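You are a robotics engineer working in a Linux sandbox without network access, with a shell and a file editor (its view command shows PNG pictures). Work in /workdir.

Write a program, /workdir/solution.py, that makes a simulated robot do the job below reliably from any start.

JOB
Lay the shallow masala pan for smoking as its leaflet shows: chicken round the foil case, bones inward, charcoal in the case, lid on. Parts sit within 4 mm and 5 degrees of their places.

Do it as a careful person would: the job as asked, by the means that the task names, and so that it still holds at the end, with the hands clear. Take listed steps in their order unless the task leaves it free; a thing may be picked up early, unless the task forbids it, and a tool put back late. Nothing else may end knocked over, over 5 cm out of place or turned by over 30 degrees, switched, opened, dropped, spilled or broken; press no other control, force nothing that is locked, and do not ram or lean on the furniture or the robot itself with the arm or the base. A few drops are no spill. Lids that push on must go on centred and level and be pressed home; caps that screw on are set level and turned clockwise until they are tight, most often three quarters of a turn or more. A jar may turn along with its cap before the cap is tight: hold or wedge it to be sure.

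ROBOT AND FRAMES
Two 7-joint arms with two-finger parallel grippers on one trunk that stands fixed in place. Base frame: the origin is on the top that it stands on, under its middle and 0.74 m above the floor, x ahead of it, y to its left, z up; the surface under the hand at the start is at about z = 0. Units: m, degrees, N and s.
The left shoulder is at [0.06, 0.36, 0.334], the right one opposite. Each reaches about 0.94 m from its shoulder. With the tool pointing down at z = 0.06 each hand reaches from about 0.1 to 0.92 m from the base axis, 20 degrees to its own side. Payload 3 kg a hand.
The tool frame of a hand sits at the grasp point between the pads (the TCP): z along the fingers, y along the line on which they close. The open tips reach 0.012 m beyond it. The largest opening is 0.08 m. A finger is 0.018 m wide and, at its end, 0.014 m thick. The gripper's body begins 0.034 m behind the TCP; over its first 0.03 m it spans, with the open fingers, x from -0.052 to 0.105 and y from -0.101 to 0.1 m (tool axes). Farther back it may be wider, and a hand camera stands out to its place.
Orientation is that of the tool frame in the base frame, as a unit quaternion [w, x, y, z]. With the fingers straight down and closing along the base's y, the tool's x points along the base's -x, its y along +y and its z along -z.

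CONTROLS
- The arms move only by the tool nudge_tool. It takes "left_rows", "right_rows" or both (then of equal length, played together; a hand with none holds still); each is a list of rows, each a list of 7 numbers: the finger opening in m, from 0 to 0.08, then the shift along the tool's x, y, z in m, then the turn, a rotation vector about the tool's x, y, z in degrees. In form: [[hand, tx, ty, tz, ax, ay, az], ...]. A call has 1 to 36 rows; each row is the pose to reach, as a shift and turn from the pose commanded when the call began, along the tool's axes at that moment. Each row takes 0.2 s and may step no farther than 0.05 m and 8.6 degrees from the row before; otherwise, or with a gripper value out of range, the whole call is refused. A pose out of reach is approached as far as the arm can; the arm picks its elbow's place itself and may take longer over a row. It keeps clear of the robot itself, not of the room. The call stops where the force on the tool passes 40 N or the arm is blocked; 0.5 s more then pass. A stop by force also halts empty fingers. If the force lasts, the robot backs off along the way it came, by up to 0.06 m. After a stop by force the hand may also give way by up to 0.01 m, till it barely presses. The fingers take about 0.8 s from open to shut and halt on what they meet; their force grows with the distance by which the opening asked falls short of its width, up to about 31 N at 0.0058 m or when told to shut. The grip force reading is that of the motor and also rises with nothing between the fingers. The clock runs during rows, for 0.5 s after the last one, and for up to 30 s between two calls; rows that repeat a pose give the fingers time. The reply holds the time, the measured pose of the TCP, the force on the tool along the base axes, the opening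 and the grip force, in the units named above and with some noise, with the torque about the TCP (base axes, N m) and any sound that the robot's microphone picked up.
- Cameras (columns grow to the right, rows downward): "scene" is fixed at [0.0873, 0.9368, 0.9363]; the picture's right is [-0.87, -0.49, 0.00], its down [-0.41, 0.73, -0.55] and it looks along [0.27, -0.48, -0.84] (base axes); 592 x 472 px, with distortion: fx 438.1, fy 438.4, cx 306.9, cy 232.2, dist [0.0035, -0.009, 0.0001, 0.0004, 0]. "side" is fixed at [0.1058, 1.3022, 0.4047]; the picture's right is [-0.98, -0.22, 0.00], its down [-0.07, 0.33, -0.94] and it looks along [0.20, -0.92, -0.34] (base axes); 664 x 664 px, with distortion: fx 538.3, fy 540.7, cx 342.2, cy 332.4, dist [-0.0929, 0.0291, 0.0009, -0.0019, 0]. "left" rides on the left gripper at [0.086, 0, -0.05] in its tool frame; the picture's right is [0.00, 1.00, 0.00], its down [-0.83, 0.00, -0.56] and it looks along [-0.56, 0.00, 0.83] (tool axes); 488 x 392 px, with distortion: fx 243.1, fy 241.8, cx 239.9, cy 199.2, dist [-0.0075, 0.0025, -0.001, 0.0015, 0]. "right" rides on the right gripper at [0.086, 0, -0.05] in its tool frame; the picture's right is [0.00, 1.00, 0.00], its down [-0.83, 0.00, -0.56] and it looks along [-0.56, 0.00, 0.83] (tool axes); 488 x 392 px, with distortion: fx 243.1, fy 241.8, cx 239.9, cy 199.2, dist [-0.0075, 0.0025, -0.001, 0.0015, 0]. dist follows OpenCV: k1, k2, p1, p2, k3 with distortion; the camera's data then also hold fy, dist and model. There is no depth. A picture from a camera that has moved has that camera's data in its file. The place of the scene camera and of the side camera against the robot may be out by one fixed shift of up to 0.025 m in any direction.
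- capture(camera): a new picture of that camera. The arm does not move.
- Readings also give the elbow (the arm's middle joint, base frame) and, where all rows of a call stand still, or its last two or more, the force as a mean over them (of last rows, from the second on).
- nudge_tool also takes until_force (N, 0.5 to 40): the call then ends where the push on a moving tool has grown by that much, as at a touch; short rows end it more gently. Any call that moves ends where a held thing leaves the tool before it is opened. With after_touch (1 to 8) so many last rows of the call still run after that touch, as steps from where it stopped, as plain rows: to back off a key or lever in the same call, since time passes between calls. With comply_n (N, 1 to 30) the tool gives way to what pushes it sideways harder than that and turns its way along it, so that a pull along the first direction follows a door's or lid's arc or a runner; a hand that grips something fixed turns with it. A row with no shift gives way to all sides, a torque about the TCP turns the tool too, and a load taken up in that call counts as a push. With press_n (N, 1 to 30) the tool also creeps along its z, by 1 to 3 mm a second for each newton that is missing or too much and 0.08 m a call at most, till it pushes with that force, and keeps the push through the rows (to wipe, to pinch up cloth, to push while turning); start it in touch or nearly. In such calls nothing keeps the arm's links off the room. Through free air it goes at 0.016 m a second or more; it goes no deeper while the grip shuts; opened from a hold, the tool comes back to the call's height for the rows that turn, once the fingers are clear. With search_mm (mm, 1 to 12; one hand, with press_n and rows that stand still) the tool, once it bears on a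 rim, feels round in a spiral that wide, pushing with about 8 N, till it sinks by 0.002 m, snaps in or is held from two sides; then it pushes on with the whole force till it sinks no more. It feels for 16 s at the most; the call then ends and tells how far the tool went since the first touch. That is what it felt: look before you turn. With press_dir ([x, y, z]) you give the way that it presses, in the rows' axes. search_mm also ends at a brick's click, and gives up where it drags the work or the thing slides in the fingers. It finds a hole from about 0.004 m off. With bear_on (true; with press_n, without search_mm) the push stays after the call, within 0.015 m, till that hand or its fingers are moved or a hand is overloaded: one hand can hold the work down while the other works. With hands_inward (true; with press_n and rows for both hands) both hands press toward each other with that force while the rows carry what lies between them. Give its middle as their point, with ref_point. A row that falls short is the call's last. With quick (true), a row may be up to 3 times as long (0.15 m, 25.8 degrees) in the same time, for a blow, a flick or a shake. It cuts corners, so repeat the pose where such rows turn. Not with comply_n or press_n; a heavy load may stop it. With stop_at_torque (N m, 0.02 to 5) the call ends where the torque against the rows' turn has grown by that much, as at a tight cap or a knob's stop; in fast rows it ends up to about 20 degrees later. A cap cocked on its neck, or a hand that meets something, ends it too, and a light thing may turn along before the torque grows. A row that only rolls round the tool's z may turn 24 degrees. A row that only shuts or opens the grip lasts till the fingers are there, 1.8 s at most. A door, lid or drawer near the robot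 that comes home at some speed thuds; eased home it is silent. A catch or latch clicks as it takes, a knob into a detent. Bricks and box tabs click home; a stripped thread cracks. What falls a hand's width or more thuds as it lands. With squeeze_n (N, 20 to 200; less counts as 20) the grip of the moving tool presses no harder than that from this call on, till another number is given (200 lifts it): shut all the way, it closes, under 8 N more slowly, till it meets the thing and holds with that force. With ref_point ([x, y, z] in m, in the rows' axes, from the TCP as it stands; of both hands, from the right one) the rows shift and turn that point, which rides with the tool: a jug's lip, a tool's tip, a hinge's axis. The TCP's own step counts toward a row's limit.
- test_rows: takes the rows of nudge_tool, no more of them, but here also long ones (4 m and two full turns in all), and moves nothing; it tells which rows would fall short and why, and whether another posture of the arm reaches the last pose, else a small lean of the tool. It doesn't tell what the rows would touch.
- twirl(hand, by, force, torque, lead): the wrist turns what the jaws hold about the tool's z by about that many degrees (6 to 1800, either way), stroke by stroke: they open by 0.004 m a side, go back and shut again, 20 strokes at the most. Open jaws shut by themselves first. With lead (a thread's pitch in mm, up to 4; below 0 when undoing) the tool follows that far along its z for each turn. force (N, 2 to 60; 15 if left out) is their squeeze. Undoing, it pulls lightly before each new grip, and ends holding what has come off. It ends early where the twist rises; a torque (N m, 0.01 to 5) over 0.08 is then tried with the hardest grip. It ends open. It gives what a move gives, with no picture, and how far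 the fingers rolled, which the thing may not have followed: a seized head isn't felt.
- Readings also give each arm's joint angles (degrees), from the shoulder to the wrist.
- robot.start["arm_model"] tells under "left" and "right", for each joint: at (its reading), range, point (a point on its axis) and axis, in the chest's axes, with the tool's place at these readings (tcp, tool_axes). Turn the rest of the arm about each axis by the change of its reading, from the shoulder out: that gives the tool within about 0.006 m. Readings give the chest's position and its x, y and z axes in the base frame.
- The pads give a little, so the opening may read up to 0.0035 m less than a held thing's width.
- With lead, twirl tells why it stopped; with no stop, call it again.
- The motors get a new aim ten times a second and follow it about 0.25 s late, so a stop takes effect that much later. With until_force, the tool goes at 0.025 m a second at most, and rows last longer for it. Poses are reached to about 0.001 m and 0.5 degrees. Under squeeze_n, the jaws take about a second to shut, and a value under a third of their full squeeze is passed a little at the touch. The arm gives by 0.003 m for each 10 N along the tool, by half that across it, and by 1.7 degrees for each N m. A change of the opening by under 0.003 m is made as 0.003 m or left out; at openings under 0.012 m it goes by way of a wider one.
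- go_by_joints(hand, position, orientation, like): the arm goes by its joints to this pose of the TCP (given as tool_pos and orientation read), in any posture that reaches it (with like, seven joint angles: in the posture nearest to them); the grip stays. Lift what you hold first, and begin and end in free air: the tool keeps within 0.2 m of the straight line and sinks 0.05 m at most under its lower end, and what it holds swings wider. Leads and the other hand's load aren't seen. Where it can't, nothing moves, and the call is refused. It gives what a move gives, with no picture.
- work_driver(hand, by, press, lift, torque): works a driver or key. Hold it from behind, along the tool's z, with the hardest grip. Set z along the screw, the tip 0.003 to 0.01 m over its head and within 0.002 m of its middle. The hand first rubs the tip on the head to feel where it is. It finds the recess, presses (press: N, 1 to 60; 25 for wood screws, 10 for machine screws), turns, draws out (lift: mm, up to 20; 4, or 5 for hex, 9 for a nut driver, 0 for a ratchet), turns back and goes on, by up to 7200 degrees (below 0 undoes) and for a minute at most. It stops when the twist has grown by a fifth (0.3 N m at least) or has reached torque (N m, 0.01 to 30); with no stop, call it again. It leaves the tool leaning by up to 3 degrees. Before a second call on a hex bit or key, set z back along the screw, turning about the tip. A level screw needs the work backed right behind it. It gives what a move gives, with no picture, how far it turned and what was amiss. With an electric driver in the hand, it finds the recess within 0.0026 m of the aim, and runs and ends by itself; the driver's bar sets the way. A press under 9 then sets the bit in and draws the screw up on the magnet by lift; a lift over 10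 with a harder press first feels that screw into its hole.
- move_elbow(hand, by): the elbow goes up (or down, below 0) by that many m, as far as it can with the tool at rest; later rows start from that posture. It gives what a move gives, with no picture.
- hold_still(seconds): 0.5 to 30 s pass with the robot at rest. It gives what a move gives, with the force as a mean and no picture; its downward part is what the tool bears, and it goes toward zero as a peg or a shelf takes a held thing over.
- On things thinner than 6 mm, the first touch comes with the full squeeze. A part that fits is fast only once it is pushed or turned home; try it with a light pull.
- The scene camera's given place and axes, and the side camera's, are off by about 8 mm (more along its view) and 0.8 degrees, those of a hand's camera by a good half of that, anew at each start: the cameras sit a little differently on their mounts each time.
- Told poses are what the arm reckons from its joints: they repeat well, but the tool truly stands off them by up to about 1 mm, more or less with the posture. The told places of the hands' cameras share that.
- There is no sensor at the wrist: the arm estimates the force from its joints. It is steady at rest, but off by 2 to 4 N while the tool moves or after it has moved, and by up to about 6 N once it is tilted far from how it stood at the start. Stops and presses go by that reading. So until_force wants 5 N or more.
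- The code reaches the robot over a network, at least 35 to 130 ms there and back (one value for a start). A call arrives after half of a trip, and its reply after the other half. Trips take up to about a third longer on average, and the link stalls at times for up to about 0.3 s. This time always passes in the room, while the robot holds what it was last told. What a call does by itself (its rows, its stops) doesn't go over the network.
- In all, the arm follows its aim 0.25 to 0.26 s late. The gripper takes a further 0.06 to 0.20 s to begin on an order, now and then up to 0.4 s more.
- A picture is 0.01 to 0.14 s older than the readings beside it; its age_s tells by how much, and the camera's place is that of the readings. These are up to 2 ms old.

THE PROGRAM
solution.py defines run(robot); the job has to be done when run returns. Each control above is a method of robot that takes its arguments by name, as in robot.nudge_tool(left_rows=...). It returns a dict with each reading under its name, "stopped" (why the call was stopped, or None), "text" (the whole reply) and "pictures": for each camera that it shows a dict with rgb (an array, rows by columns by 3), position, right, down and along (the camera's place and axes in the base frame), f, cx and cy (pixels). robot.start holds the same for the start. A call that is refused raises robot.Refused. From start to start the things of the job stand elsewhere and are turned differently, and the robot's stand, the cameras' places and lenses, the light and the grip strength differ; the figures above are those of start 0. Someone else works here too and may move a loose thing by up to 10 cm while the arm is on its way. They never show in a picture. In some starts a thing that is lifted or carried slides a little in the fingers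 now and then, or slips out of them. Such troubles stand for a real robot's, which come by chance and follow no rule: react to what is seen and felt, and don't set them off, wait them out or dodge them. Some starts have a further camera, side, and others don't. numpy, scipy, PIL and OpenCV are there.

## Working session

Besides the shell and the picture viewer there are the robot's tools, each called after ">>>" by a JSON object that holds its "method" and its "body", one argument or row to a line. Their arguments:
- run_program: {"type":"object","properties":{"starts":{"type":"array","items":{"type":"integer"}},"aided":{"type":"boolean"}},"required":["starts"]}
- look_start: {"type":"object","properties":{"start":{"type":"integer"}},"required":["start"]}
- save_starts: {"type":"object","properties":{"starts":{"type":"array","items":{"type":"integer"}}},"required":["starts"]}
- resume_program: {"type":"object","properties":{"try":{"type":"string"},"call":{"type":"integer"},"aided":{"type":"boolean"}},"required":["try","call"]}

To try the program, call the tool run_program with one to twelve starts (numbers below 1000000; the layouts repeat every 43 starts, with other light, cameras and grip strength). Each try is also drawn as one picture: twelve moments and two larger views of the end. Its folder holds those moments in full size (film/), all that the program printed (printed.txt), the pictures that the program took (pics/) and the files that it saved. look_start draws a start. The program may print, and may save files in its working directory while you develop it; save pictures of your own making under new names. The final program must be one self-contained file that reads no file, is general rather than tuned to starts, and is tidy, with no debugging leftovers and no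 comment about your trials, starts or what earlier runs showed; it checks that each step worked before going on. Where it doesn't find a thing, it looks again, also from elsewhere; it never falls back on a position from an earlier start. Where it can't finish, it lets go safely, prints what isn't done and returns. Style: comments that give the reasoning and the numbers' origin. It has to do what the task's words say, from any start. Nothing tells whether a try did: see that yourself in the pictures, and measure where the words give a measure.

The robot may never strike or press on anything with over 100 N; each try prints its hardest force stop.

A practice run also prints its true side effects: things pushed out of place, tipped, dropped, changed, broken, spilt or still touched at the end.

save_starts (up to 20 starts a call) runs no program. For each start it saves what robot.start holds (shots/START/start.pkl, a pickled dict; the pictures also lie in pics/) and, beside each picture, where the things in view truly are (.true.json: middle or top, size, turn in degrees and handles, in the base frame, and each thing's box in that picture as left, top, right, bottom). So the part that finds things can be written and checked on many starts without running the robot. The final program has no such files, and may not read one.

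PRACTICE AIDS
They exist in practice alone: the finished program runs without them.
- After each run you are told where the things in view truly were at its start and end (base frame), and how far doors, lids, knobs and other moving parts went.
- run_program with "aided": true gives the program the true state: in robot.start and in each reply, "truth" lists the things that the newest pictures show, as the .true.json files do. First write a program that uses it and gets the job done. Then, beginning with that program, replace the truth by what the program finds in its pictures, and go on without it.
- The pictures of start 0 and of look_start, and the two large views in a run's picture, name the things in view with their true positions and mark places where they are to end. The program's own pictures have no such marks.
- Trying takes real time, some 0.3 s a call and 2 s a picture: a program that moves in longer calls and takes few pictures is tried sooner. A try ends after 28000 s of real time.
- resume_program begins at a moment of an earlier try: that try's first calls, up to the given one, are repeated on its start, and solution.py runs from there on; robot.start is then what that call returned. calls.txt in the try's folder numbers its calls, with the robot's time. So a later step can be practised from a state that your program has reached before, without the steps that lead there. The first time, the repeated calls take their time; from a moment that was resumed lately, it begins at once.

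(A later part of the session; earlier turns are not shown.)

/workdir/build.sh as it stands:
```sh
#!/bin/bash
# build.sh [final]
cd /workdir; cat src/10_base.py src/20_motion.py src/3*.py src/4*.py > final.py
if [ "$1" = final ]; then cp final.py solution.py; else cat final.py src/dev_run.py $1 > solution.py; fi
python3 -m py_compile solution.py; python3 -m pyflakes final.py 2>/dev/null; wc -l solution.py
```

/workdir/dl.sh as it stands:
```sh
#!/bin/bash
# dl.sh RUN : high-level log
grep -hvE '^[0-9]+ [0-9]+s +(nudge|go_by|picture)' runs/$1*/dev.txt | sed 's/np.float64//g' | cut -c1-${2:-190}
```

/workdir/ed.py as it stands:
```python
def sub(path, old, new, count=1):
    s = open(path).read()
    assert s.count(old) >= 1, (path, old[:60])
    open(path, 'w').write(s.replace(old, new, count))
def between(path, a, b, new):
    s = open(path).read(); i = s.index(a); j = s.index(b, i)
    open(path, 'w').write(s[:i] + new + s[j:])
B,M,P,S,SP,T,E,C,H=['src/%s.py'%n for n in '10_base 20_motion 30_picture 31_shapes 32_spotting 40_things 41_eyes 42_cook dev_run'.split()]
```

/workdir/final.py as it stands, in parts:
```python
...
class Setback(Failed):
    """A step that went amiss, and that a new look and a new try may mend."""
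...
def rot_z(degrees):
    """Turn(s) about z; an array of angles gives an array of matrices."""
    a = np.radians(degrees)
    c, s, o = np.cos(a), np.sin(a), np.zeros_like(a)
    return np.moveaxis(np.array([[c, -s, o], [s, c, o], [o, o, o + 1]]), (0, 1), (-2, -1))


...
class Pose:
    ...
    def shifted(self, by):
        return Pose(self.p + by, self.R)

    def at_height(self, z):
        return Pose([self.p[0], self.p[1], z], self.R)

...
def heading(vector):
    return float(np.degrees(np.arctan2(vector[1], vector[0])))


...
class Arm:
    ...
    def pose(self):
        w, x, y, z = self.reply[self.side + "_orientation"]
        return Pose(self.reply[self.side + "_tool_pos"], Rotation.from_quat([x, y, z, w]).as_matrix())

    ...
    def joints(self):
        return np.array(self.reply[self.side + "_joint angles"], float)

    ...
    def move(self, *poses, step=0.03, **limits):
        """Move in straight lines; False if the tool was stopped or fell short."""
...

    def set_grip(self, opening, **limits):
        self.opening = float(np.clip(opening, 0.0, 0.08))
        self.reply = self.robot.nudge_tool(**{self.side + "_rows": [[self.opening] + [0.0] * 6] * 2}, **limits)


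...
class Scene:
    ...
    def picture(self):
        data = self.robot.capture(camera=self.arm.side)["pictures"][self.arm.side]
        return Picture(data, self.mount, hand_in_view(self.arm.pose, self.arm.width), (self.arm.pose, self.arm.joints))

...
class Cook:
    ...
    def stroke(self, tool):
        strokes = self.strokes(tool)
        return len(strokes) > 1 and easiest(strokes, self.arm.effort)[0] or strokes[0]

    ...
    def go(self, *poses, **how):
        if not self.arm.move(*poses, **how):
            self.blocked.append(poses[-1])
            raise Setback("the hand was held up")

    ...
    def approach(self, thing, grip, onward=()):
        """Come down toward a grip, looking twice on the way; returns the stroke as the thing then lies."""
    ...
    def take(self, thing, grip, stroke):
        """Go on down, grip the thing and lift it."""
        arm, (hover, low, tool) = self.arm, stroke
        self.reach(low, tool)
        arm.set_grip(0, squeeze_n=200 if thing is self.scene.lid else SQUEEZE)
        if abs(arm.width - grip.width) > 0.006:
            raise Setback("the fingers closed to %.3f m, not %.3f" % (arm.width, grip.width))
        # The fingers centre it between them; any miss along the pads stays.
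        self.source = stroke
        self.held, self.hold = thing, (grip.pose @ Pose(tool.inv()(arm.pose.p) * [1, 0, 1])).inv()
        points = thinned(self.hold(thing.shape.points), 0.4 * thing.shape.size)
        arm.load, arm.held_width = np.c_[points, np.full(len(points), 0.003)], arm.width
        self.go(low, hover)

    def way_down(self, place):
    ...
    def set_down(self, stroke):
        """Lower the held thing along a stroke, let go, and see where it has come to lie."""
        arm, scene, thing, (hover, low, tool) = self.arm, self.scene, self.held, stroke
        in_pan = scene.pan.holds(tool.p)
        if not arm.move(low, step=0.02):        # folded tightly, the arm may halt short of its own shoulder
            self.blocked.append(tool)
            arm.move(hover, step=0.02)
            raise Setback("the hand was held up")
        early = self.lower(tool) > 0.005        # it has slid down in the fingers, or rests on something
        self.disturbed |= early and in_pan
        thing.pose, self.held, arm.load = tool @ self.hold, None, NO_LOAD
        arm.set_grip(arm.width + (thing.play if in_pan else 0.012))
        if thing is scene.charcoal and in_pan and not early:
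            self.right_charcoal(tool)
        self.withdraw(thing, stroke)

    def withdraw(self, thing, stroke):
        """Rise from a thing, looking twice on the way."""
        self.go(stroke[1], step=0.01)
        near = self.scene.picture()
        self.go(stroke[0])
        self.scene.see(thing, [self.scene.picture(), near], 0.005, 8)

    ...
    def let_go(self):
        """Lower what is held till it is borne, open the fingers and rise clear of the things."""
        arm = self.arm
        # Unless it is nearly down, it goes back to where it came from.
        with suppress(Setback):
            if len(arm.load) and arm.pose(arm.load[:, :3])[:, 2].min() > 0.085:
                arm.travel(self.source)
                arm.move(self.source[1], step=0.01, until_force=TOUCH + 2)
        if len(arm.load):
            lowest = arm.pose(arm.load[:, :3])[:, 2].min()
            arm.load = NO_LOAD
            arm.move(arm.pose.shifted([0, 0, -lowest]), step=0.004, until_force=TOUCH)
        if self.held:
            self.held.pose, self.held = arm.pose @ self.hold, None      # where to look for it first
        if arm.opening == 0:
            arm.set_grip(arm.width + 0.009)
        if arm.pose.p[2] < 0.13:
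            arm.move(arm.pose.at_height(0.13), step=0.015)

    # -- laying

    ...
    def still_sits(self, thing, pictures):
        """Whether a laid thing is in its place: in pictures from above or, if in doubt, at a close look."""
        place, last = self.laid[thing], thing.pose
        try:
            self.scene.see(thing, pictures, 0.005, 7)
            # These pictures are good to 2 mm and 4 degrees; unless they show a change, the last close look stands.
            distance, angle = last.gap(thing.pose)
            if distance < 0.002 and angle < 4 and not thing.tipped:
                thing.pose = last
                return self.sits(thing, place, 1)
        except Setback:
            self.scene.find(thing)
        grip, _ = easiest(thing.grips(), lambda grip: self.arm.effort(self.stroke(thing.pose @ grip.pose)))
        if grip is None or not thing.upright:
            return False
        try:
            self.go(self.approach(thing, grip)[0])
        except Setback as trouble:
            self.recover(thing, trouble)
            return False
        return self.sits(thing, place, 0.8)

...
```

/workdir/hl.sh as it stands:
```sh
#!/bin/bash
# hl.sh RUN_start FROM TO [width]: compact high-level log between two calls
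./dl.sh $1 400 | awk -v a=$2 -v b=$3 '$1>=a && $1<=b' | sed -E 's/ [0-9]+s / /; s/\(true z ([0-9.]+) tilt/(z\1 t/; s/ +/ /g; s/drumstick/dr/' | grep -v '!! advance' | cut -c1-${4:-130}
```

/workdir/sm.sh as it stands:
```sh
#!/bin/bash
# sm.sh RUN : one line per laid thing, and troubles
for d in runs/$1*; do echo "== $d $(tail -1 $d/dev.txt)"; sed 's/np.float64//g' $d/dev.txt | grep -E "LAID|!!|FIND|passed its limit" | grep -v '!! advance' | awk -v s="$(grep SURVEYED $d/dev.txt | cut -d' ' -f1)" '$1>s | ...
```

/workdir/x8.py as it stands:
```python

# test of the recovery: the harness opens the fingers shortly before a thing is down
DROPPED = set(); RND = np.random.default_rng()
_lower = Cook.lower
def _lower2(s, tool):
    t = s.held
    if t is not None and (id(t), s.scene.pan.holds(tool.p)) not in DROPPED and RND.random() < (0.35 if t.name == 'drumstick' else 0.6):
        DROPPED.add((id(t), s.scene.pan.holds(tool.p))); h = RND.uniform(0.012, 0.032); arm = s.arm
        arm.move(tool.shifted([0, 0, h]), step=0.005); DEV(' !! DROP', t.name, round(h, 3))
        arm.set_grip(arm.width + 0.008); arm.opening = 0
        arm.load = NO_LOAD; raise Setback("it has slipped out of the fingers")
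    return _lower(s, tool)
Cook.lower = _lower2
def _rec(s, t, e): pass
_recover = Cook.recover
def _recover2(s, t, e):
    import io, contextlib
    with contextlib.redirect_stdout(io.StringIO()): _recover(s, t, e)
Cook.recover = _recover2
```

```bash
cd /workdir && python3 - <<'E'
from ed import *
sub(M,'''    def set_grip(self, opening, **limits):''','''    def rise(self, *poses, step=0.03):
        """Move up. Folded tightly, the arm may halt short of its own shoulder; 0.05 farther out it gets past."""
        farther = poses[-1].shifted(rot_z(heading(poses[-1].p - self.shoulder)) @ [0.05, 0, 0])
        if not (self.move(*poses, step=step) or (self.joints[3] > 160 and self.move(farther, step=step))):
            raise Setback("the hand was held up as it rose")

    def set_grip(self, opening, **limits):''')
sub(C,"        self.go(low, hover)\n","        arm.rise(low, hover)\n")
sub(C,'''        if not arm.move(low, step=0.02):        # folded tightly, the arm may halt short of its own shoulder
            self.blocked.append(tool)
            arm.move(hover, step=0.02)
''','''        if not arm.move(low, step=0.02):
            self.blocked.append(tool)
            arm.rise(hover)
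''')
sub(C,'''        near = self.scene.picture()
        self.go(stroke[0])
''','''        near = self.scene.picture()
        self.arm.rise(stroke[0])
''')
sub(C,'''                self.go(stroke[0])
            elif thing.tipped''','''                self.arm.rise(stroke[0])
            elif thing.tipped''')
sub(C,"self.go(self.approach(thing, grip)[0])","self.arm.rise(self.approach(thing, grip)[0])")
sub(C,'''        if arm.pose.p[2] < 0.13:
            arm.move(arm.pose.at_height(0.13), step=0.015)
''','''        if arm.pose.p[2] < 0.13:
            with suppress(Setback):
                arm.rise(arm.pose.at_height(0.13), step=0.015)
''')
E
./build.sh; ./hl.sh 061_start1176 718 923 170 | grep -v "FIND pan\|confirm pan\|check tray" | cut -c1-150 | head -60
```

```text
1836 solution.py
718 see lid [1.28] [0.2943 0.4445 0.0661] yaw 38.5 tilt 0 ERR -0.7 -0.5 yaw 0.0 (z0.0960 t 0)
718 LAID lid seen [-1.4 -0.5 -0.9] [ 0. -0.2 -0. ] TRUE [-0.8 0.6 29. ] yaw 0 tilt 0
732 LAY lid
732 TAKE lid [0.294 0.444 0.066] yaw 174 lean 25 width 0.037 cost 49
741 see lid [1.31] [0.2953 0.4451 0.0662] yaw 38.5 tilt 0 ERR 0.3 0.1 yaw 0.0 (z0.0960 t 0)
743 see lid [1.32] [0.2947 0.4451 0.066 ] yaw 38.5 tilt 0 ERR -0.3 0.1 yaw 0.0 (z0.0960 t 0)
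757 see lid [1.26] [0.2046 0.1403 0.0005] yaw 0.2 tilt 0 ERR -1.4 0.3 yaw 0.0 (z0.0290 t 0)
757 STAGED lid seen [ 0.7 -0.7 0. ] [-0. -0. 0.]
757 INSPECT
770 check pan True 1.76 [ 0.2 -0.4 0. ] [0.2952 0.4454 0. ] yaw -3.0 tilt 0 ERR -0.8 0.4 yaw 1.0 (z0.0380 t 0)
770 see charcoal [0.98, 0.9, 0.76] [0.296 0.4466 0.0279] yaw -2.9 tilt 0 ERR -0.0 -0.4 yaw 0.1 (z0.0280 t 0)
770 see chunk [0.66] [0.3665 0.3987 0.0241] yaw -34.0 tilt 0 ERR 0.5 0.7 yaw -0.0 (z0.0240 t 0)
770 see chunk [1.02] [0.2187 0.4083 0.0241] yaw -153.5 tilt 0 ERR -1.3 0.3 yaw 0.5 (z0.0240 t 0)
770 see chunk [0.88] [0.3012 0.5312 0.0241] yaw 87.4 tilt 0 ERR -0.8 0.2 yaw 1.4 (z0.0240 t 0)
770 see dr [0.84] [0.317 0.3715 0.0235] yaw -73.1 tilt 0 ERR -0.0 -0.5 yaw 0.9 (z0.0230 t 0)
770 TAKE dr [0.317 0.372 0.024] yaw -73 lean 35 width 0.029 cost inf
780 see dr [0.82] [0.3165 0.3726 0.0235] yaw -73.4 tilt 0 ERR -0.5 0.6 yaw 0.6 (z0.0230 t 0)
782 see dr [0.87] [0.3161 0.3736 0.0235] yaw -73.1 tilt 0 ERR -0.9 1.6 yaw 0.9 (z0.0230 t 0)
783 see dr [0.86] [0.2204 0.4641 0.0235] yaw 168.4 tilt 0 ERR -1.6 0.1 yaw 1.4 (z0.0230 t 0)
783 see dr [0.8] [0.3468 0.4976 0.0235] yaw 37.5 tilt 0 ERR -1.2 0.6 yaw -0.5 (z0.0230 t 0)
783 TAKE dr [0.347 0.498 0.024] yaw 38 lean 35 width 0.029 cost inf
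791 REFUSED go_by_joints it found no way there; nothing moved
793 REFUSED go_by_joints it found no way there; nothing moved
795 REFUSED go_by_joints it found no way there; nothing moved
797 REFUSED go_by_joints it found no way there; nothing moved
799 REFUSED go_by_joints it found no way there; nothing moved
801 REFUSED go_by_joints it found no way there; nothing moved
809 see dr [0.93] [0.3469 0.4966 0.0235] yaw 37.7 tilt 0 ERR -1.1 -0.4 yaw -0.3 (z0.0230 t 0)
811 see dr [0.88] [0.3462 0.4965 0.0235] yaw 37.6 tilt 0 ERR -1.8 -0.5 yaw -0.4 (z0.0230 t 0)
812 MISPLACED dr
812 LAY dr
818 TAKE charcoal [0.296 0.446 0.028] yaw 178 lean 22 width 0.023 cost 57
825 see charcoal [0.98, 0.93, 0.71] [0.2956 0.4462 0.0279] yaw -2.4 tilt 0 ERR -0.4 -0.8 yaw 0.6 (z0.0280 t 0)
827 see charcoal [0.86, 0.83, 0.66] [0.2965 0.4463 0.0279] yaw -3.1 tilt 0 ERR 0.5 -0.7 yaw -0.1 (z0.0280 t 0)
844 see charcoal [1.65, 1.69, 1.64] TIPPED [0.3708 0.8043 0.0209] yaw 52.4 tilt 0 ERR -2.2 0.3 yaw -1.6 (z0.0210 t 7)
844 STAGED charcoal seen [-1.1 1. 0. ] [-0. -0. -1.4]
848 FIND dr
858 confirm dr False [0.35, 0.37, 0.25] [0.4558 0.4587 0.0235] yaw -38.6 tilt 0 ERR 83.8 6.7 yaw -46.6 (z0.0230 t 0)
862 confirm dr True [0.32, 0.47, 0.61] [0.3469 0.498 0.0235] yaw 38.4 tilt 0 ERR -1.1 1.0 yaw 0.4 (z0.0230 t 0)
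865 TAKE chunk [0.301 0.53 0.024] yaw 84 lean 42 width 0.037 cost 48
872 see chunk [1.11] [0.3017 0.531 0.0241] yaw 84.4 tilt 0 ERR -0.3 -0.0 yaw -1.6 (z0.0240 t 0)
874 see chunk [1.06] [0.3017 0.53 0.0241] yaw 84.7 tilt 0 ERR -0.3 -1.0 yaw -1.3 (z0.0240 t 0)
881 REFUSED go_by_joints it found no way there; nothing moved
883 REFUSED go_by_joints it found no way there; nothing moved
896 see chunk [1.24] [0.2831 0.7917 0.0201] yaw 7.4 tilt 0 ERR -0.9 -0.3 yaw -1.6 (z0.0200 t 0)
896 STAGED chunk seen [0.2 0.8 0. ] [-0. -0. -1.3]
896 TAKE dr [0.347 0.498 0.024] yaw 42 lean 35 width 0.029 cost 167
905 see dr [0.95] [0.3471 0.4966 0.0235] yaw 37.8 tilt 0 ERR -0.9 -0.4 yaw -0.2 (z0.0230 t 0)
907 see dr [0.86] [0.3463 0.496 0.0235] yaw 37.7 tilt 0 ERR -1.7 -1.0 yaw -0.3 (z0.0230 t 0)
912 SET dr [0.049 0.058 0.024] 50
915 check pan True 1.82 [ 0.2 -0.4 0. ] [0.2955 0.445 0. ] yaw -4.0 tilt 0 ERR -0.5 -0.0 yaw -0.0 (z0.0380 t 0)
923 see dr [0.87] [0.3474 0.4995 0.0235] yaw 45.8 tilt 0 ERR -0.6 -0.5 yaw -0.2 (z0.0230 t 0)
923 LAID dr seen [-0.4 0.7 0. ] [-0. -0. -0.2] TRUE [-0. 0.8 -0.5] yaw 0 tilt 0
923 INSPECT
```

```bash
cd /workdir && ./build.sh x8.py
```

```text
1855 solution.py
```

>>> {"method": "run_program", "body": {
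  "starts": [1097,1098,1099,1219,1101,1102],
  "aided": true
}}

```text
start 1097: the program ran to its end; ended at 1291 s after 1065 calls; force stops 0; side effects: none; picture: runs/063_start1097/film.png
truly, at the start (base frame, m): shallow masala pan middle [0.323, 0.453, 0.038], turned -1.0 degrees; marinated drumstick middle [0.157, 0.793, 0.019], turned 1.0 degrees; marinated drumstick middle [0.163, 0.725, 0.019], turned 1.0 degrees; marinated thigh chunk middle [0.168, 0.657, 0.02], turned 1.0 degrees; marinated drumstick middle [0.255, 0.801, 0.019], turned 5.0 degrees; marinated drumstick middle [0.26, 0.733, 0.019], turned 5.0 degrees; marinated thigh chunk middle [0.265, 0.665, 0.02], turned 5.0 degrees; marinated drumstick middle [0.352, 0.81, 0.019], turned 9.0 degrees; marinated drumstick middle [0.358, 0.742, 0.019], turned 9.0 degrees; marinated thigh chunk middle [0.363, 0.674, 0.02], turned 9.0 degrees; pleated foil case middle [0.529, 0.113, 0.015], turned -46.0 degrees; charcoal chunk middle [0.548, 0.36, 0.012], turned -92.0 degrees; domed pan lid middle [0.291, 0.153, 0.029], turned -105.0 degrees; green tikka cube middle [0.446, -0.055, 0.026], turned -83.0 degrees; green tikka cube middle [0.446, -0.125, 0.026], turned -97.0 degrees; orange tikka cube middle [0.379, -0.055, 0.026], turned -97.0 degrees
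truly, at the end (base frame, m): shallow masala pan middle [0.323, 0.453, 0.038], turned -1.0 degrees; marinated drumstick middle [0.399, 0.463, 0.023], turned 6.0 degrees; marinated drumstick middle [0.296, 0.382, 0.023], turned -112.0 degrees; marinated thigh chunk middle [0.25, 0.413, 0.024], turned -151.0 degrees; marinated drumstick middle [0.278, 0.512, 0.023], turned 128.0 degrees; marinated drumstick middle [0.25, 0.468, 0.023], turned 168.0 degrees; marinated thigh chunk middle [0.325, 0.535, 0.024], turned 89.0 degrees; marinated drumstick middle [0.375, 0.509, 0.023], turned 49.0 degrees; marinated drumstick middle [0.348, 0.381, 0.023], turned -72.0 degrees; marinated thigh chunk middle [0.394, 0.409, 0.024], turned -32.0 degrees; pleated foil case middle [0.324, 0.453, 0.023], turned -46.0 degrees; charcoal chunk middle [0.325, 0.457, 0.028], turned 0.0 degrees; domed pan lid middle [0.291, 0.153, 0.029], turned -105.0 degrees; paneer cube middle [0.312, -0.195, 0.022], turned -83.0 degrees; onion chunk middle [0.245, -0.195, 0.021], turned -97.0 degrees; paneer cube middle [0.312, -0.125, 0.022], turned -90.0 degrees
truly, parts that move: light switch rocker turns from -7 (shut) to 7 (open) degrees: 7 at the start, 7 to 7 on the way, 7 at the end
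Stopped: the foil case is nowhere to be seen. Not done: foil case, lid.

start 1098: the program ran to its end; ended at 968 s after 812 calls; force stops 0; side effects: none; picture: runs/063_start1098/film.png
truly, at the start (base frame, m): shallow masala pan middle [0.345, 0.45, 0.038], turned 0.0 degrees; marinated drumstick middle [0.208, 0.781, 0.019], turned -5.0 degrees; marinated drumstick middle [0.207, 0.713, 0.019], turned -5.0 degrees; marinated thigh chunk middle [0.205, 0.645, 0.02], turned -5.0 degrees; marinated drumstick middle [0.306, 0.779, 0.019], turned -1.0 degrees; marinated drumstick middle [0.305, 0.711, 0.019], turned -1.0 degrees; marinated thigh chunk middle [0.303, 0.643, 0.02], turned -1.0 degrees; marinated drumstick middle [0.404, 0.778, 0.019], turned 3.0 degrees; marinated drumstick middle [0.403, 0.71, 0.019], turned 3.0 degrees; marinated thigh chunk middle [0.401, 0.642, 0.02], turned 3.0 degrees; pleated foil case middle [0.589, 0.132, 0.015], turned 79.0 degrees; charcoal chunk middle [0.586, 0.289, 0.012], turned 119.0 degrees; domed pan lid middle [0.308, 0.161, 0.029], turned 177.0 degrees; green tikka cube middle [0.446, -0.055, 0.026], turned -83.0 degrees; green tikka cube middle [0.446, -0.125, 0.026], turned -97.0 degrees; steel chicken tray middle [0.304, 0.71, 0.006], turned -91.0 degrees
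truly, at the end (base frame, m): shallow masala pan middle [0.345, 0.45, 0.038], turned 0.0 degrees; marinated drumstick middle [0.42, 0.463, 0.023], turned 9.0 degrees; marinated drumstick middle [0.393, 0.507, 0.023], turned 49.0 degrees; marinated thigh chunk middle [0.345, 0.534, 0.024], turned 91.0 degrees; marinated drumstick middle [0.297, 0.508, 0.023], turned 130.0 degrees; marinated drumstick middle [0.27, 0.463, 0.023], turned 170.0 degrees; marinated thigh chunk middle [0.416, 0.407, 0.024], turned -30.0 degrees; marinated drumstick middle [0.319, 0.378, 0.023], turned -111.0 degrees; marinated drumstick middle [0.369, 0.377, 0.023], turned -72.0 degrees; marinated thigh chunk middle [0.272, 0.408, 0.024], turned -149.0 degrees; pleated foil case middle [0.344, 0.449, 0.023], turned 123.0 degrees; charcoal chunk middle [0.346, 0.451, 0.028], turned 0.0 degrees; domed pan lid middle [0.345, 0.45, 0.096], turned -127.0 degrees; steel chicken tray middle [0.304, 0.71, 0.006], turned -91.0 degrees; smoking leaflet middle [0.629, 0.65, 0.133], turned -90.0 degrees; three-armed handle middle [0.337, -0.66, 0.016], turned -90.0 degrees
truly, parts that move: light switch rocker turns from -7 (shut) to 7 (open) degrees: 7 at the start, 7 to 7 on the way, 7 at the end

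start 1099: the program ran to its end; ended at 984 s after 857 calls; force stops 0; side effects: none; picture: runs/063_start1099/film.png
truly, at the start (base frame, m): shallow masala pan middle [0.317, 0.457, 0.038], turned 1.0 degrees; marinated drumstick middle [0.162, 0.815, 0.019], turned -2.0 degrees; marinated drumstick middle [0.164, 0.747, 0.019], turned -2.0 degrees; marinated thigh chunk middle [0.165, 0.679, 0.02], turned -2.0 degrees; marinated drumstick middle [0.26, 0.818, 0.019], turned 2.0 degrees; marinated drumstick middle [0.262, 0.75, 0.019], turned 2.0 degrees; marinated thigh chunk middle [0.263, 0.682, 0.02], turned 2.0 degrees; marinated drumstick middle [0.358, 0.821, 0.019], turned 6.0 degrees; marinated drumstick middle [0.36, 0.753, 0.019], turned 6.0 degrees; marinated thigh chunk middle [0.361, 0.685, 0.02], turned 6.0 degrees; pleated foil case middle [0.586, 0.28, 0.015], turned -19.0 degrees; charcoal chunk middle [0.506, 0.187, 0.012], turned -175.0 degrees; domed pan lid middle [0.301, 0.161, 0.029], turned -177.0 degrees; green tikka cube middle [0.446, -0.055, 0.026], turned -83.0 degrees; steel chicken tray middle [0.261, 0.748, 0.006], turned -88.0 degrees; orange tikka cube middle [0.378, -0.055, 0.026], turned -97.0 degrees
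truly, at the end (base frame, m): shallow masala pan middle [0.317, 0.457, 0.038], turned 1.0 degrees; marinated drumstick middle [0.391, 0.47, 0.023], turned 11.0 degrees; marinated drumstick middle [0.366, 0.516, 0.023], turned 51.0 degrees; marinated thigh chunk middle [0.244, 0.412, 0.024], turned -150.0 degrees; marinated drumstick middle [0.267, 0.513, 0.023], turned 131.0 degrees; marinated drumstick middle [0.242, 0.469, 0.023], turned 171.0 degrees; marinated thigh chunk middle [0.315, 0.54, 0.024], turned 92.0 degrees; marinated drumstick middle [0.295, 0.384, 0.023], turned -108.0 degrees; marinated drumstick middle [0.345, 0.386, 0.023], turned -69.0 degrees; marinated thigh chunk middle [0.391, 0.416, 0.024], turned -28.0 degrees; pleated foil case middle [0.316, 0.456, 0.023], turned 28.0 degrees; charcoal chunk middle [0.318, 0.458, 0.028], turned 1.0 degrees; domed pan lid middle [0.316, 0.457, 0.096], turned -117.0 degrees; steel chicken tray middle [0.261, 0.748, 0.006], turned -88.0 degrees; smoking leaflet middle [0.61, 0.622, 0.133], turned -89.0 degrees; three-armed handle middle [0.337, -0.66, 0.016], turned -90.0 degrees
truly, parts that move: light switch rocker turns from -7 (shut) to 7 (open) degrees: 7 at the start, 7 to 7 on the way, 7 at the end

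start 1219: the program ran to its end; ended at 1147 s after 901 calls; force stops 0; side effects: none; picture: runs/063_start1219/film.png
truly, at the start (base frame, m): shallow masala pan middle [0.296, 0.446, 0.038], turned -3.0 degrees; marinated drumstick middle [0.186, 0.785, 0.019], turned 4.0 degrees; marinated drumstick middle [0.196, 0.718, 0.019], turned 4.0 degrees; marinated thigh chunk middle [0.206, 0.651, 0.02], turned 4.0 degrees; marinated drumstick middle [0.283, 0.8, 0.019], turned 8.0 degrees; marinated drumstick middle [0.293, 0.733, 0.019], turned 8.0 degrees; marinated thigh chunk middle [0.303, 0.665, 0.02], turned 8.0 degrees; marinated drumstick middle [0.38, 0.815, 0.019], turned 12.0 degrees; marinated drumstick middle [0.39, 0.747, 0.019], turned 12.0 degrees; marinated thigh chunk middle [0.4, 0.68, 0.02], turned 12.0 degrees; pleated foil case middle [0.463, 0.2, 0.015], turned 144.0 degrees; charcoal chunk middle [0.46, 0.023, 0.012], turned -92.0 degrees; domed pan lid middle [0.205, 0.142, 0.029], turned 91.0 degrees; kebab stand leaflet middle [0.634, -0.38, 0.133], turned -90.0 degrees; green tikka cube middle [0.446, -0.195, 0.026], turned -90.0 degrees; orange tikka cube middle [0.379, -0.195, 0.026], turned -83.0 degrees
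truly, at the end (base frame, m): shallow masala pan middle [0.296, 0.446, 0.038], turned -3.0 degrees; marinated drumstick middle [0.372, 0.456, 0.023], turned 7.0 degrees; marinated drumstick middle [0.347, 0.502, 0.023], turned 47.0 degrees; marinated thigh chunk middle [0.3, 0.531, 0.024], turned 87.0 degrees; marinated drumstick middle [0.249, 0.506, 0.023], turned 127.0 degrees; marinated drumstick middle [0.221, 0.463, 0.023], turned 167.0 degrees; marinated thigh chunk middle [0.366, 0.401, 0.024], turned -33.0 degrees; marinated drumstick middle [0.266, 0.376, 0.023], turned -113.0 degrees; marinated drumstick middle [0.317, 0.374, 0.023], turned -73.0 degrees; marinated thigh chunk middle [0.22, 0.407, 0.024], turned -152.0 degrees; pleated foil case middle [0.297, 0.445, 0.023], turned 141.0 degrees; charcoal chunk middle [0.298, 0.447, 0.028], turned -1.0 degrees; domed pan lid middle [0.296, 0.447, 0.096], turned 129.0 degrees; steel chicken tray middle [0.292, 0.731, 0.006], turned -82.0 degrees; smoking leaflet middle [0.624, 0.649, 0.133], turned -88.0 degrees; three-armed handle middle [0.337, -0.66, 0.016], turned -90.0 degrees
truly, parts that move: light switch rocker turns from -7 (shut) to 7 (open) degrees: 7 at the start, 7 to 7 on the way, 7 at the end

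start 1101: the program ran to its end; ended at 1034 s after 879 calls; force stops 0; side effects: none; picture: runs/063_start1101/film.png
truly, at the start (base frame, m): shallow masala pan middle [0.345, 0.45, 0.038], turned 0.0 degrees; marinated drumstick middle [0.248, 0.812, 0.019], turned -3.0 degrees; marinated drumstick middle [0.25, 0.744, 0.019], turned -3.0 degrees; marinated thigh chunk middle [0.251, 0.676, 0.02], turned -3.0 degrees; marinated drumstick middle [0.346, 0.814, 0.019], turned 1.0 degrees; marinated drumstick middle [0.348, 0.746, 0.019], turned 1.0 degrees; marinated thigh chunk middle [0.349, 0.678, 0.02], turned 1.0 degrees; marinated drumstick middle [0.444, 0.817, 0.019], turned 5.0 degrees; marinated drumstick middle [0.446, 0.749, 0.019], turned 5.0 degrees; marinated thigh chunk middle [0.447, 0.681, 0.02], turned 5.0 degrees; pleated foil case middle [0.609, 0.236, 0.015], turned -74.0 degrees; charcoal chunk middle [0.58, 0.144, 0.012], turned 27.0 degrees; domed pan lid middle [0.247, 0.14, 0.029], turned -178.0 degrees; smoking leaflet middle [0.638, 0.6, 0.133], turned -89.0 degrees; green tikka cube middle [0.446, -0.055, 0.026], turned -83.0 degrees; steel chicken tray middle [0.347, 0.745, 0.006], turned -89.0 degrees
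truly, at the end (base frame, m): shallow masala pan middle [0.345, 0.45, 0.038], turned 0.0 degrees; marinated drumstick middle [0.42, 0.462, 0.023], turned 10.0 degrees; marinated drumstick middle [0.317, 0.378, 0.023], turned -107.0 degrees; marinated thigh chunk middle [0.345, 0.534, 0.024], turned 90.0 degrees; marinated drumstick middle [0.295, 0.508, 0.023], turned 130.0 degrees; marinated drumstick middle [0.269, 0.464, 0.023], turned 170.0 degrees; marinated thigh chunk middle [0.273, 0.408, 0.024], turned -151.0 degrees; marinated drumstick middle [0.393, 0.508, 0.023], turned 50.0 degrees; marinated drumstick middle [0.37, 0.378, 0.023], turned -68.0 degrees; marinated thigh chunk middle [0.418, 0.408, 0.024], turned -31.0 degrees; pleated foil case middle [0.341, 0.445, 0.023], turned 15.0 degrees; charcoal chunk middle [0.337, 0.44, 0.029], turned -3.0 degrees; domed pan lid middle [0.247, 0.14, 0.029], turned -178.0 degrees; smoking leaflet middle [0.638, 0.6, 0.133], turned -89.0 degrees; steel chicken tray middle [0.347, 0.745, 0.006], turned -89.0 degrees; three-armed handle middle [0.337, -0.66, 0.016], turned -90.0 degrees
truly, parts that move: light switch rocker turns from -7 (shut) to 7 (open) degrees: 7 at the start, 7 to 7 on the way, 7 at the end
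Stopped: the charcoal is not in its place. Not done: charcoal, lid.

start 1102: the program ran to its end; ended at 926 s after 801 calls; force stops 0; side effects: none; picture: runs/063_start1102/film.png
truly, at the start (base frame, m): shallow masala pan middle [0.314, 0.45, 0.038], turned 4.0 degrees; marinated drumstick middle [0.221, 0.823, 0.019], turned -4.0 degrees; marinated drumstick middle [0.221, 0.755, 0.019], turned -4.0 degrees; marinated thigh chunk middle [0.221, 0.687, 0.02], turned -4.0 degrees; marinated drumstick middle [0.319, 0.824, 0.019], turned 0.0 degrees; marinated drumstick middle [0.319, 0.756, 0.019], turned 0.0 degrees; marinated thigh chunk middle [0.319, 0.688, 0.02], turned 0.0 degrees; marinated drumstick middle [0.417, 0.824, 0.019], turned 4.0 degrees; marinated drumstick middle [0.417, 0.756, 0.019], turned 4.0 degrees; marinated thigh chunk middle [0.417, 0.688, 0.02], turned 4.0 degrees; pleated foil case middle [0.488, 0.245, 0.015], turned 129.0 degrees; charcoal chunk middle [0.645, 0.299, 0.012], turned -148.0 degrees; domed pan lid middle [0.234, 0.156, 0.029], turned -85.0 degrees; green tikka cube middle [0.446, -0.055, 0.026], turned -83.0 degrees; green tikka cube middle [0.446, -0.125, 0.026], turned -97.0 degrees; orange tikka cube middle [0.379, -0.055, 0.026], turned -97.0 degrees
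truly, at the end (base frame, m): shallow masala pan middle [0.314, 0.45, 0.038], turned 4.0 degrees; marinated drumstick middle [0.388, 0.468, 0.023], turned 13.0 degrees; marinated drumstick middle [0.361, 0.511, 0.023], turned 53.0 degrees; marinated thigh chunk middle [0.39, 0.413, 0.024], turned -25.0 degrees; marinated drumstick middle [0.263, 0.505, 0.023], turned 133.0 degrees; marinated drumstick middle [0.238, 0.46, 0.023], turned 174.0 degrees; marinated thigh chunk middle [0.309, 0.534, 0.024], turned 93.0 degrees; marinated drumstick middle [0.293, 0.377, 0.023], turned -106.0 degrees; marinated drumstick middle [0.344, 0.381, 0.023], turned -66.0 degrees; marinated thigh chunk middle [0.243, 0.403, 0.024], turned -147.0 degrees; pleated foil case middle [0.313, 0.449, 0.023], turned 133.0 degrees; charcoal chunk middle [0.315, 0.45, 0.028], turned 4.0 degrees; domed pan lid middle [0.314, 0.451, 0.096], turned -16.0 degrees; steel chicken tray middle [0.318, 0.754, 0.006], turned -90.0 degrees; smoking leaflet middle [0.622, 0.67, 0.133], turned -92.0 degrees; three-armed handle middle [0.337, -0.66, 0.016], turned -90.0 degrees
truly, parts that move: light switch rocker turns from -7 (shut) to 7 (open) degrees: 7 at the start, 7 to 7 on the way, 7 at the end
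```

```bash
cd /workdir && ./sm.sh 063_start1097 | head -60; ./sm.sh 063_start1101 | head -60; wc -l src/*.py
```

```text
== runs/063_start1097 1065 1291s END real 1182 cpu 123
92 foil case s(-0.3 0.6 0.) T(0. 0. 0 t0)|116 !! DROP dr 0.015|117 !! set_down it has slipped out of the fingers match 2.15|119 FIND dr|119 FIND pan|182 dr s(-1.7 -0.9 -0.4) T(-1.5 -2.2 -1 t0)|211 dr s(-0.9 0.1 -0.4) T(0.3 0.2 -1 t0)|232 !! DROP dr 0.027|233 !! set_down it has slipped out of the fingers match 2.09|235 FIND dr|235 FIND pan|298 !! DROP dr 0.031|299 !! set_down it has slipped out of the fingers match 2.02|301 FIND dr|301 FIND pan|346 !! DROP dr 0.013|347 !! set_down it has slipped out of the fingers match 1.79|349 FIND dr|349 FIND pan|411 !! DROP chunk 0.026|412 !! set_down it has slipped out of the fingers match 2.09|414 FIND chunk|414 FIND pan|478 chunk s(-0.9 0.5 0.6) T(-0.8 -0.4 0 t0)|530 !! DROP chunk 0.021|531 !! set_down it has slipped out of the fingers match 2.04|533 FIND chunk|533 FIND pan|601 !! DROP charcoal 0.013|602 !! set_down it has slipped out of the fingers match 1.61|604 FIND charcoal|604 FIND tray|670 !! DROP charcoal 0.027|671 !! set_down it has slipped out of the fingers match 1.89|673 FIND charcoal|673 FIND pan|717 charcoal s(-2.5 5.6 6.5) T(10.9 3.2 -177 t7)|723 !! see it is not where it was match 0.49|723 !! approach it is not where it was match 0.49|724 FIND charcoal|724 FIND pan|748 !! take the hand was held up match 0.67|749 FIND charcoal|749 FIND pan|811 charcoal s(2. 0.6 -0.) T(3. 1.1 0 t0)|844 !! DROP foil case 0.014|845 !! set_down it has slipped out of the fingers match 1.78|847 FIND foil case|847 FIND pan|1065 !! find the foil case is nowhere to be seen match 0.67|1065 !! lay the foil case is nowhere to be seen match 0.67
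== runs/063_start1101 879 1034s END real 1008 cpu 138
112 !! DROP foil case 0.014|113 !! set_down it has slipped out of the fingers match 1.83|115 FIND foil case|115 FIND pan|169 dr s(-0.2 -0.6 -0.2) T(0.4 -0.2 0 t0)|192 !! DROP dr 0.029|193 !! set_down it has slipped out of the fingers match 2.11|195 FIND dr|195 FIND pan|227 dr s(0.2 -0.1 0.2) T(1. -0.4 0 t0)|261 dr s(0.7 -1.3 2.7) T(1.5 -1.7 3 t0)|291 dr s(-0.2 0.2 -0.2) T(0.4 1.2 0 t0)|315 !! DROP dr 0.029|316 !! set_down it has slipped out of the fingers match 2.06|318 FIND dr|318 FIND pan|363 !! DROP dr 0.018|364 !! set_down it has slipped out of the fingers match 1.63|366 FIND dr|366 FIND pan|420 !! DROP chunk 0.018|421 !! set_down it has slipped out of the fingers match 2.21|423 FIND chunk|423 FIND pan|520 chunk s(-0.9 0.8 -2.) T(-0.6 0.4 -1 t0)|549 chunk s(0.1 0.1 -2.3) T(0.2 0.1 -1 t0)|602 !! DROP charcoal 0.023|603 !! set_down it has slipped out of the fingers match 1.89|605 FIND charcoal|605 FIND tray|687 !! DROP charcoal 0.015|688 !! set_down it has slipped out of the fingers match 1.75|690 FIND charcoal|690 FIND pan|707 !! see it is not where it was match 0.40|707 !! approach it is not where it was match 0.40|708 FIND charcoal|708 FIND pan|732 !! take the hand was held up match 0.61|733 FIND charcoal|733 FIND pan|751 !! see it is not where it was match 0.44|751 !! approach it is not where it was match 0.44|752 FIND charcoal|752 FIND pan|778 !! take the hand was held up match 0.32|779 FIND charcoal|779 FIND pan|800 !! see it is not where it was match 0.44|800 !! approach it is not where it was match 0.44|801 FIND charcoal|801 FIND pan|824 !! take the hand was held up match 0.61|825 FIND charcoal|825 FIND pan|844 !! see it is not where it was match 0.40|844 !! approach it is not where it was match 0.40|845 FIND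 charcoal|845 FIND pan|867 !! see it is not where it was match 0.41|867 !! approach it is not where it was match 0.41|867 FIND charcoal|867 FIND pan|879 !! lay the charcoal is not in its place match 1.14
    1 src/00_dev.py
  135 src/10_base.py
  350 src/20_motion.py
  152 src/30_picture.py
   91 src/31_shapes.py
   64 src/32_spotting.py
  225 src/40_things.py
  273 src/41_eyes.py
  461 src/42_cook.py
   32 src/dev_help.py
   85 src/dev_run.py
 1869 total
```

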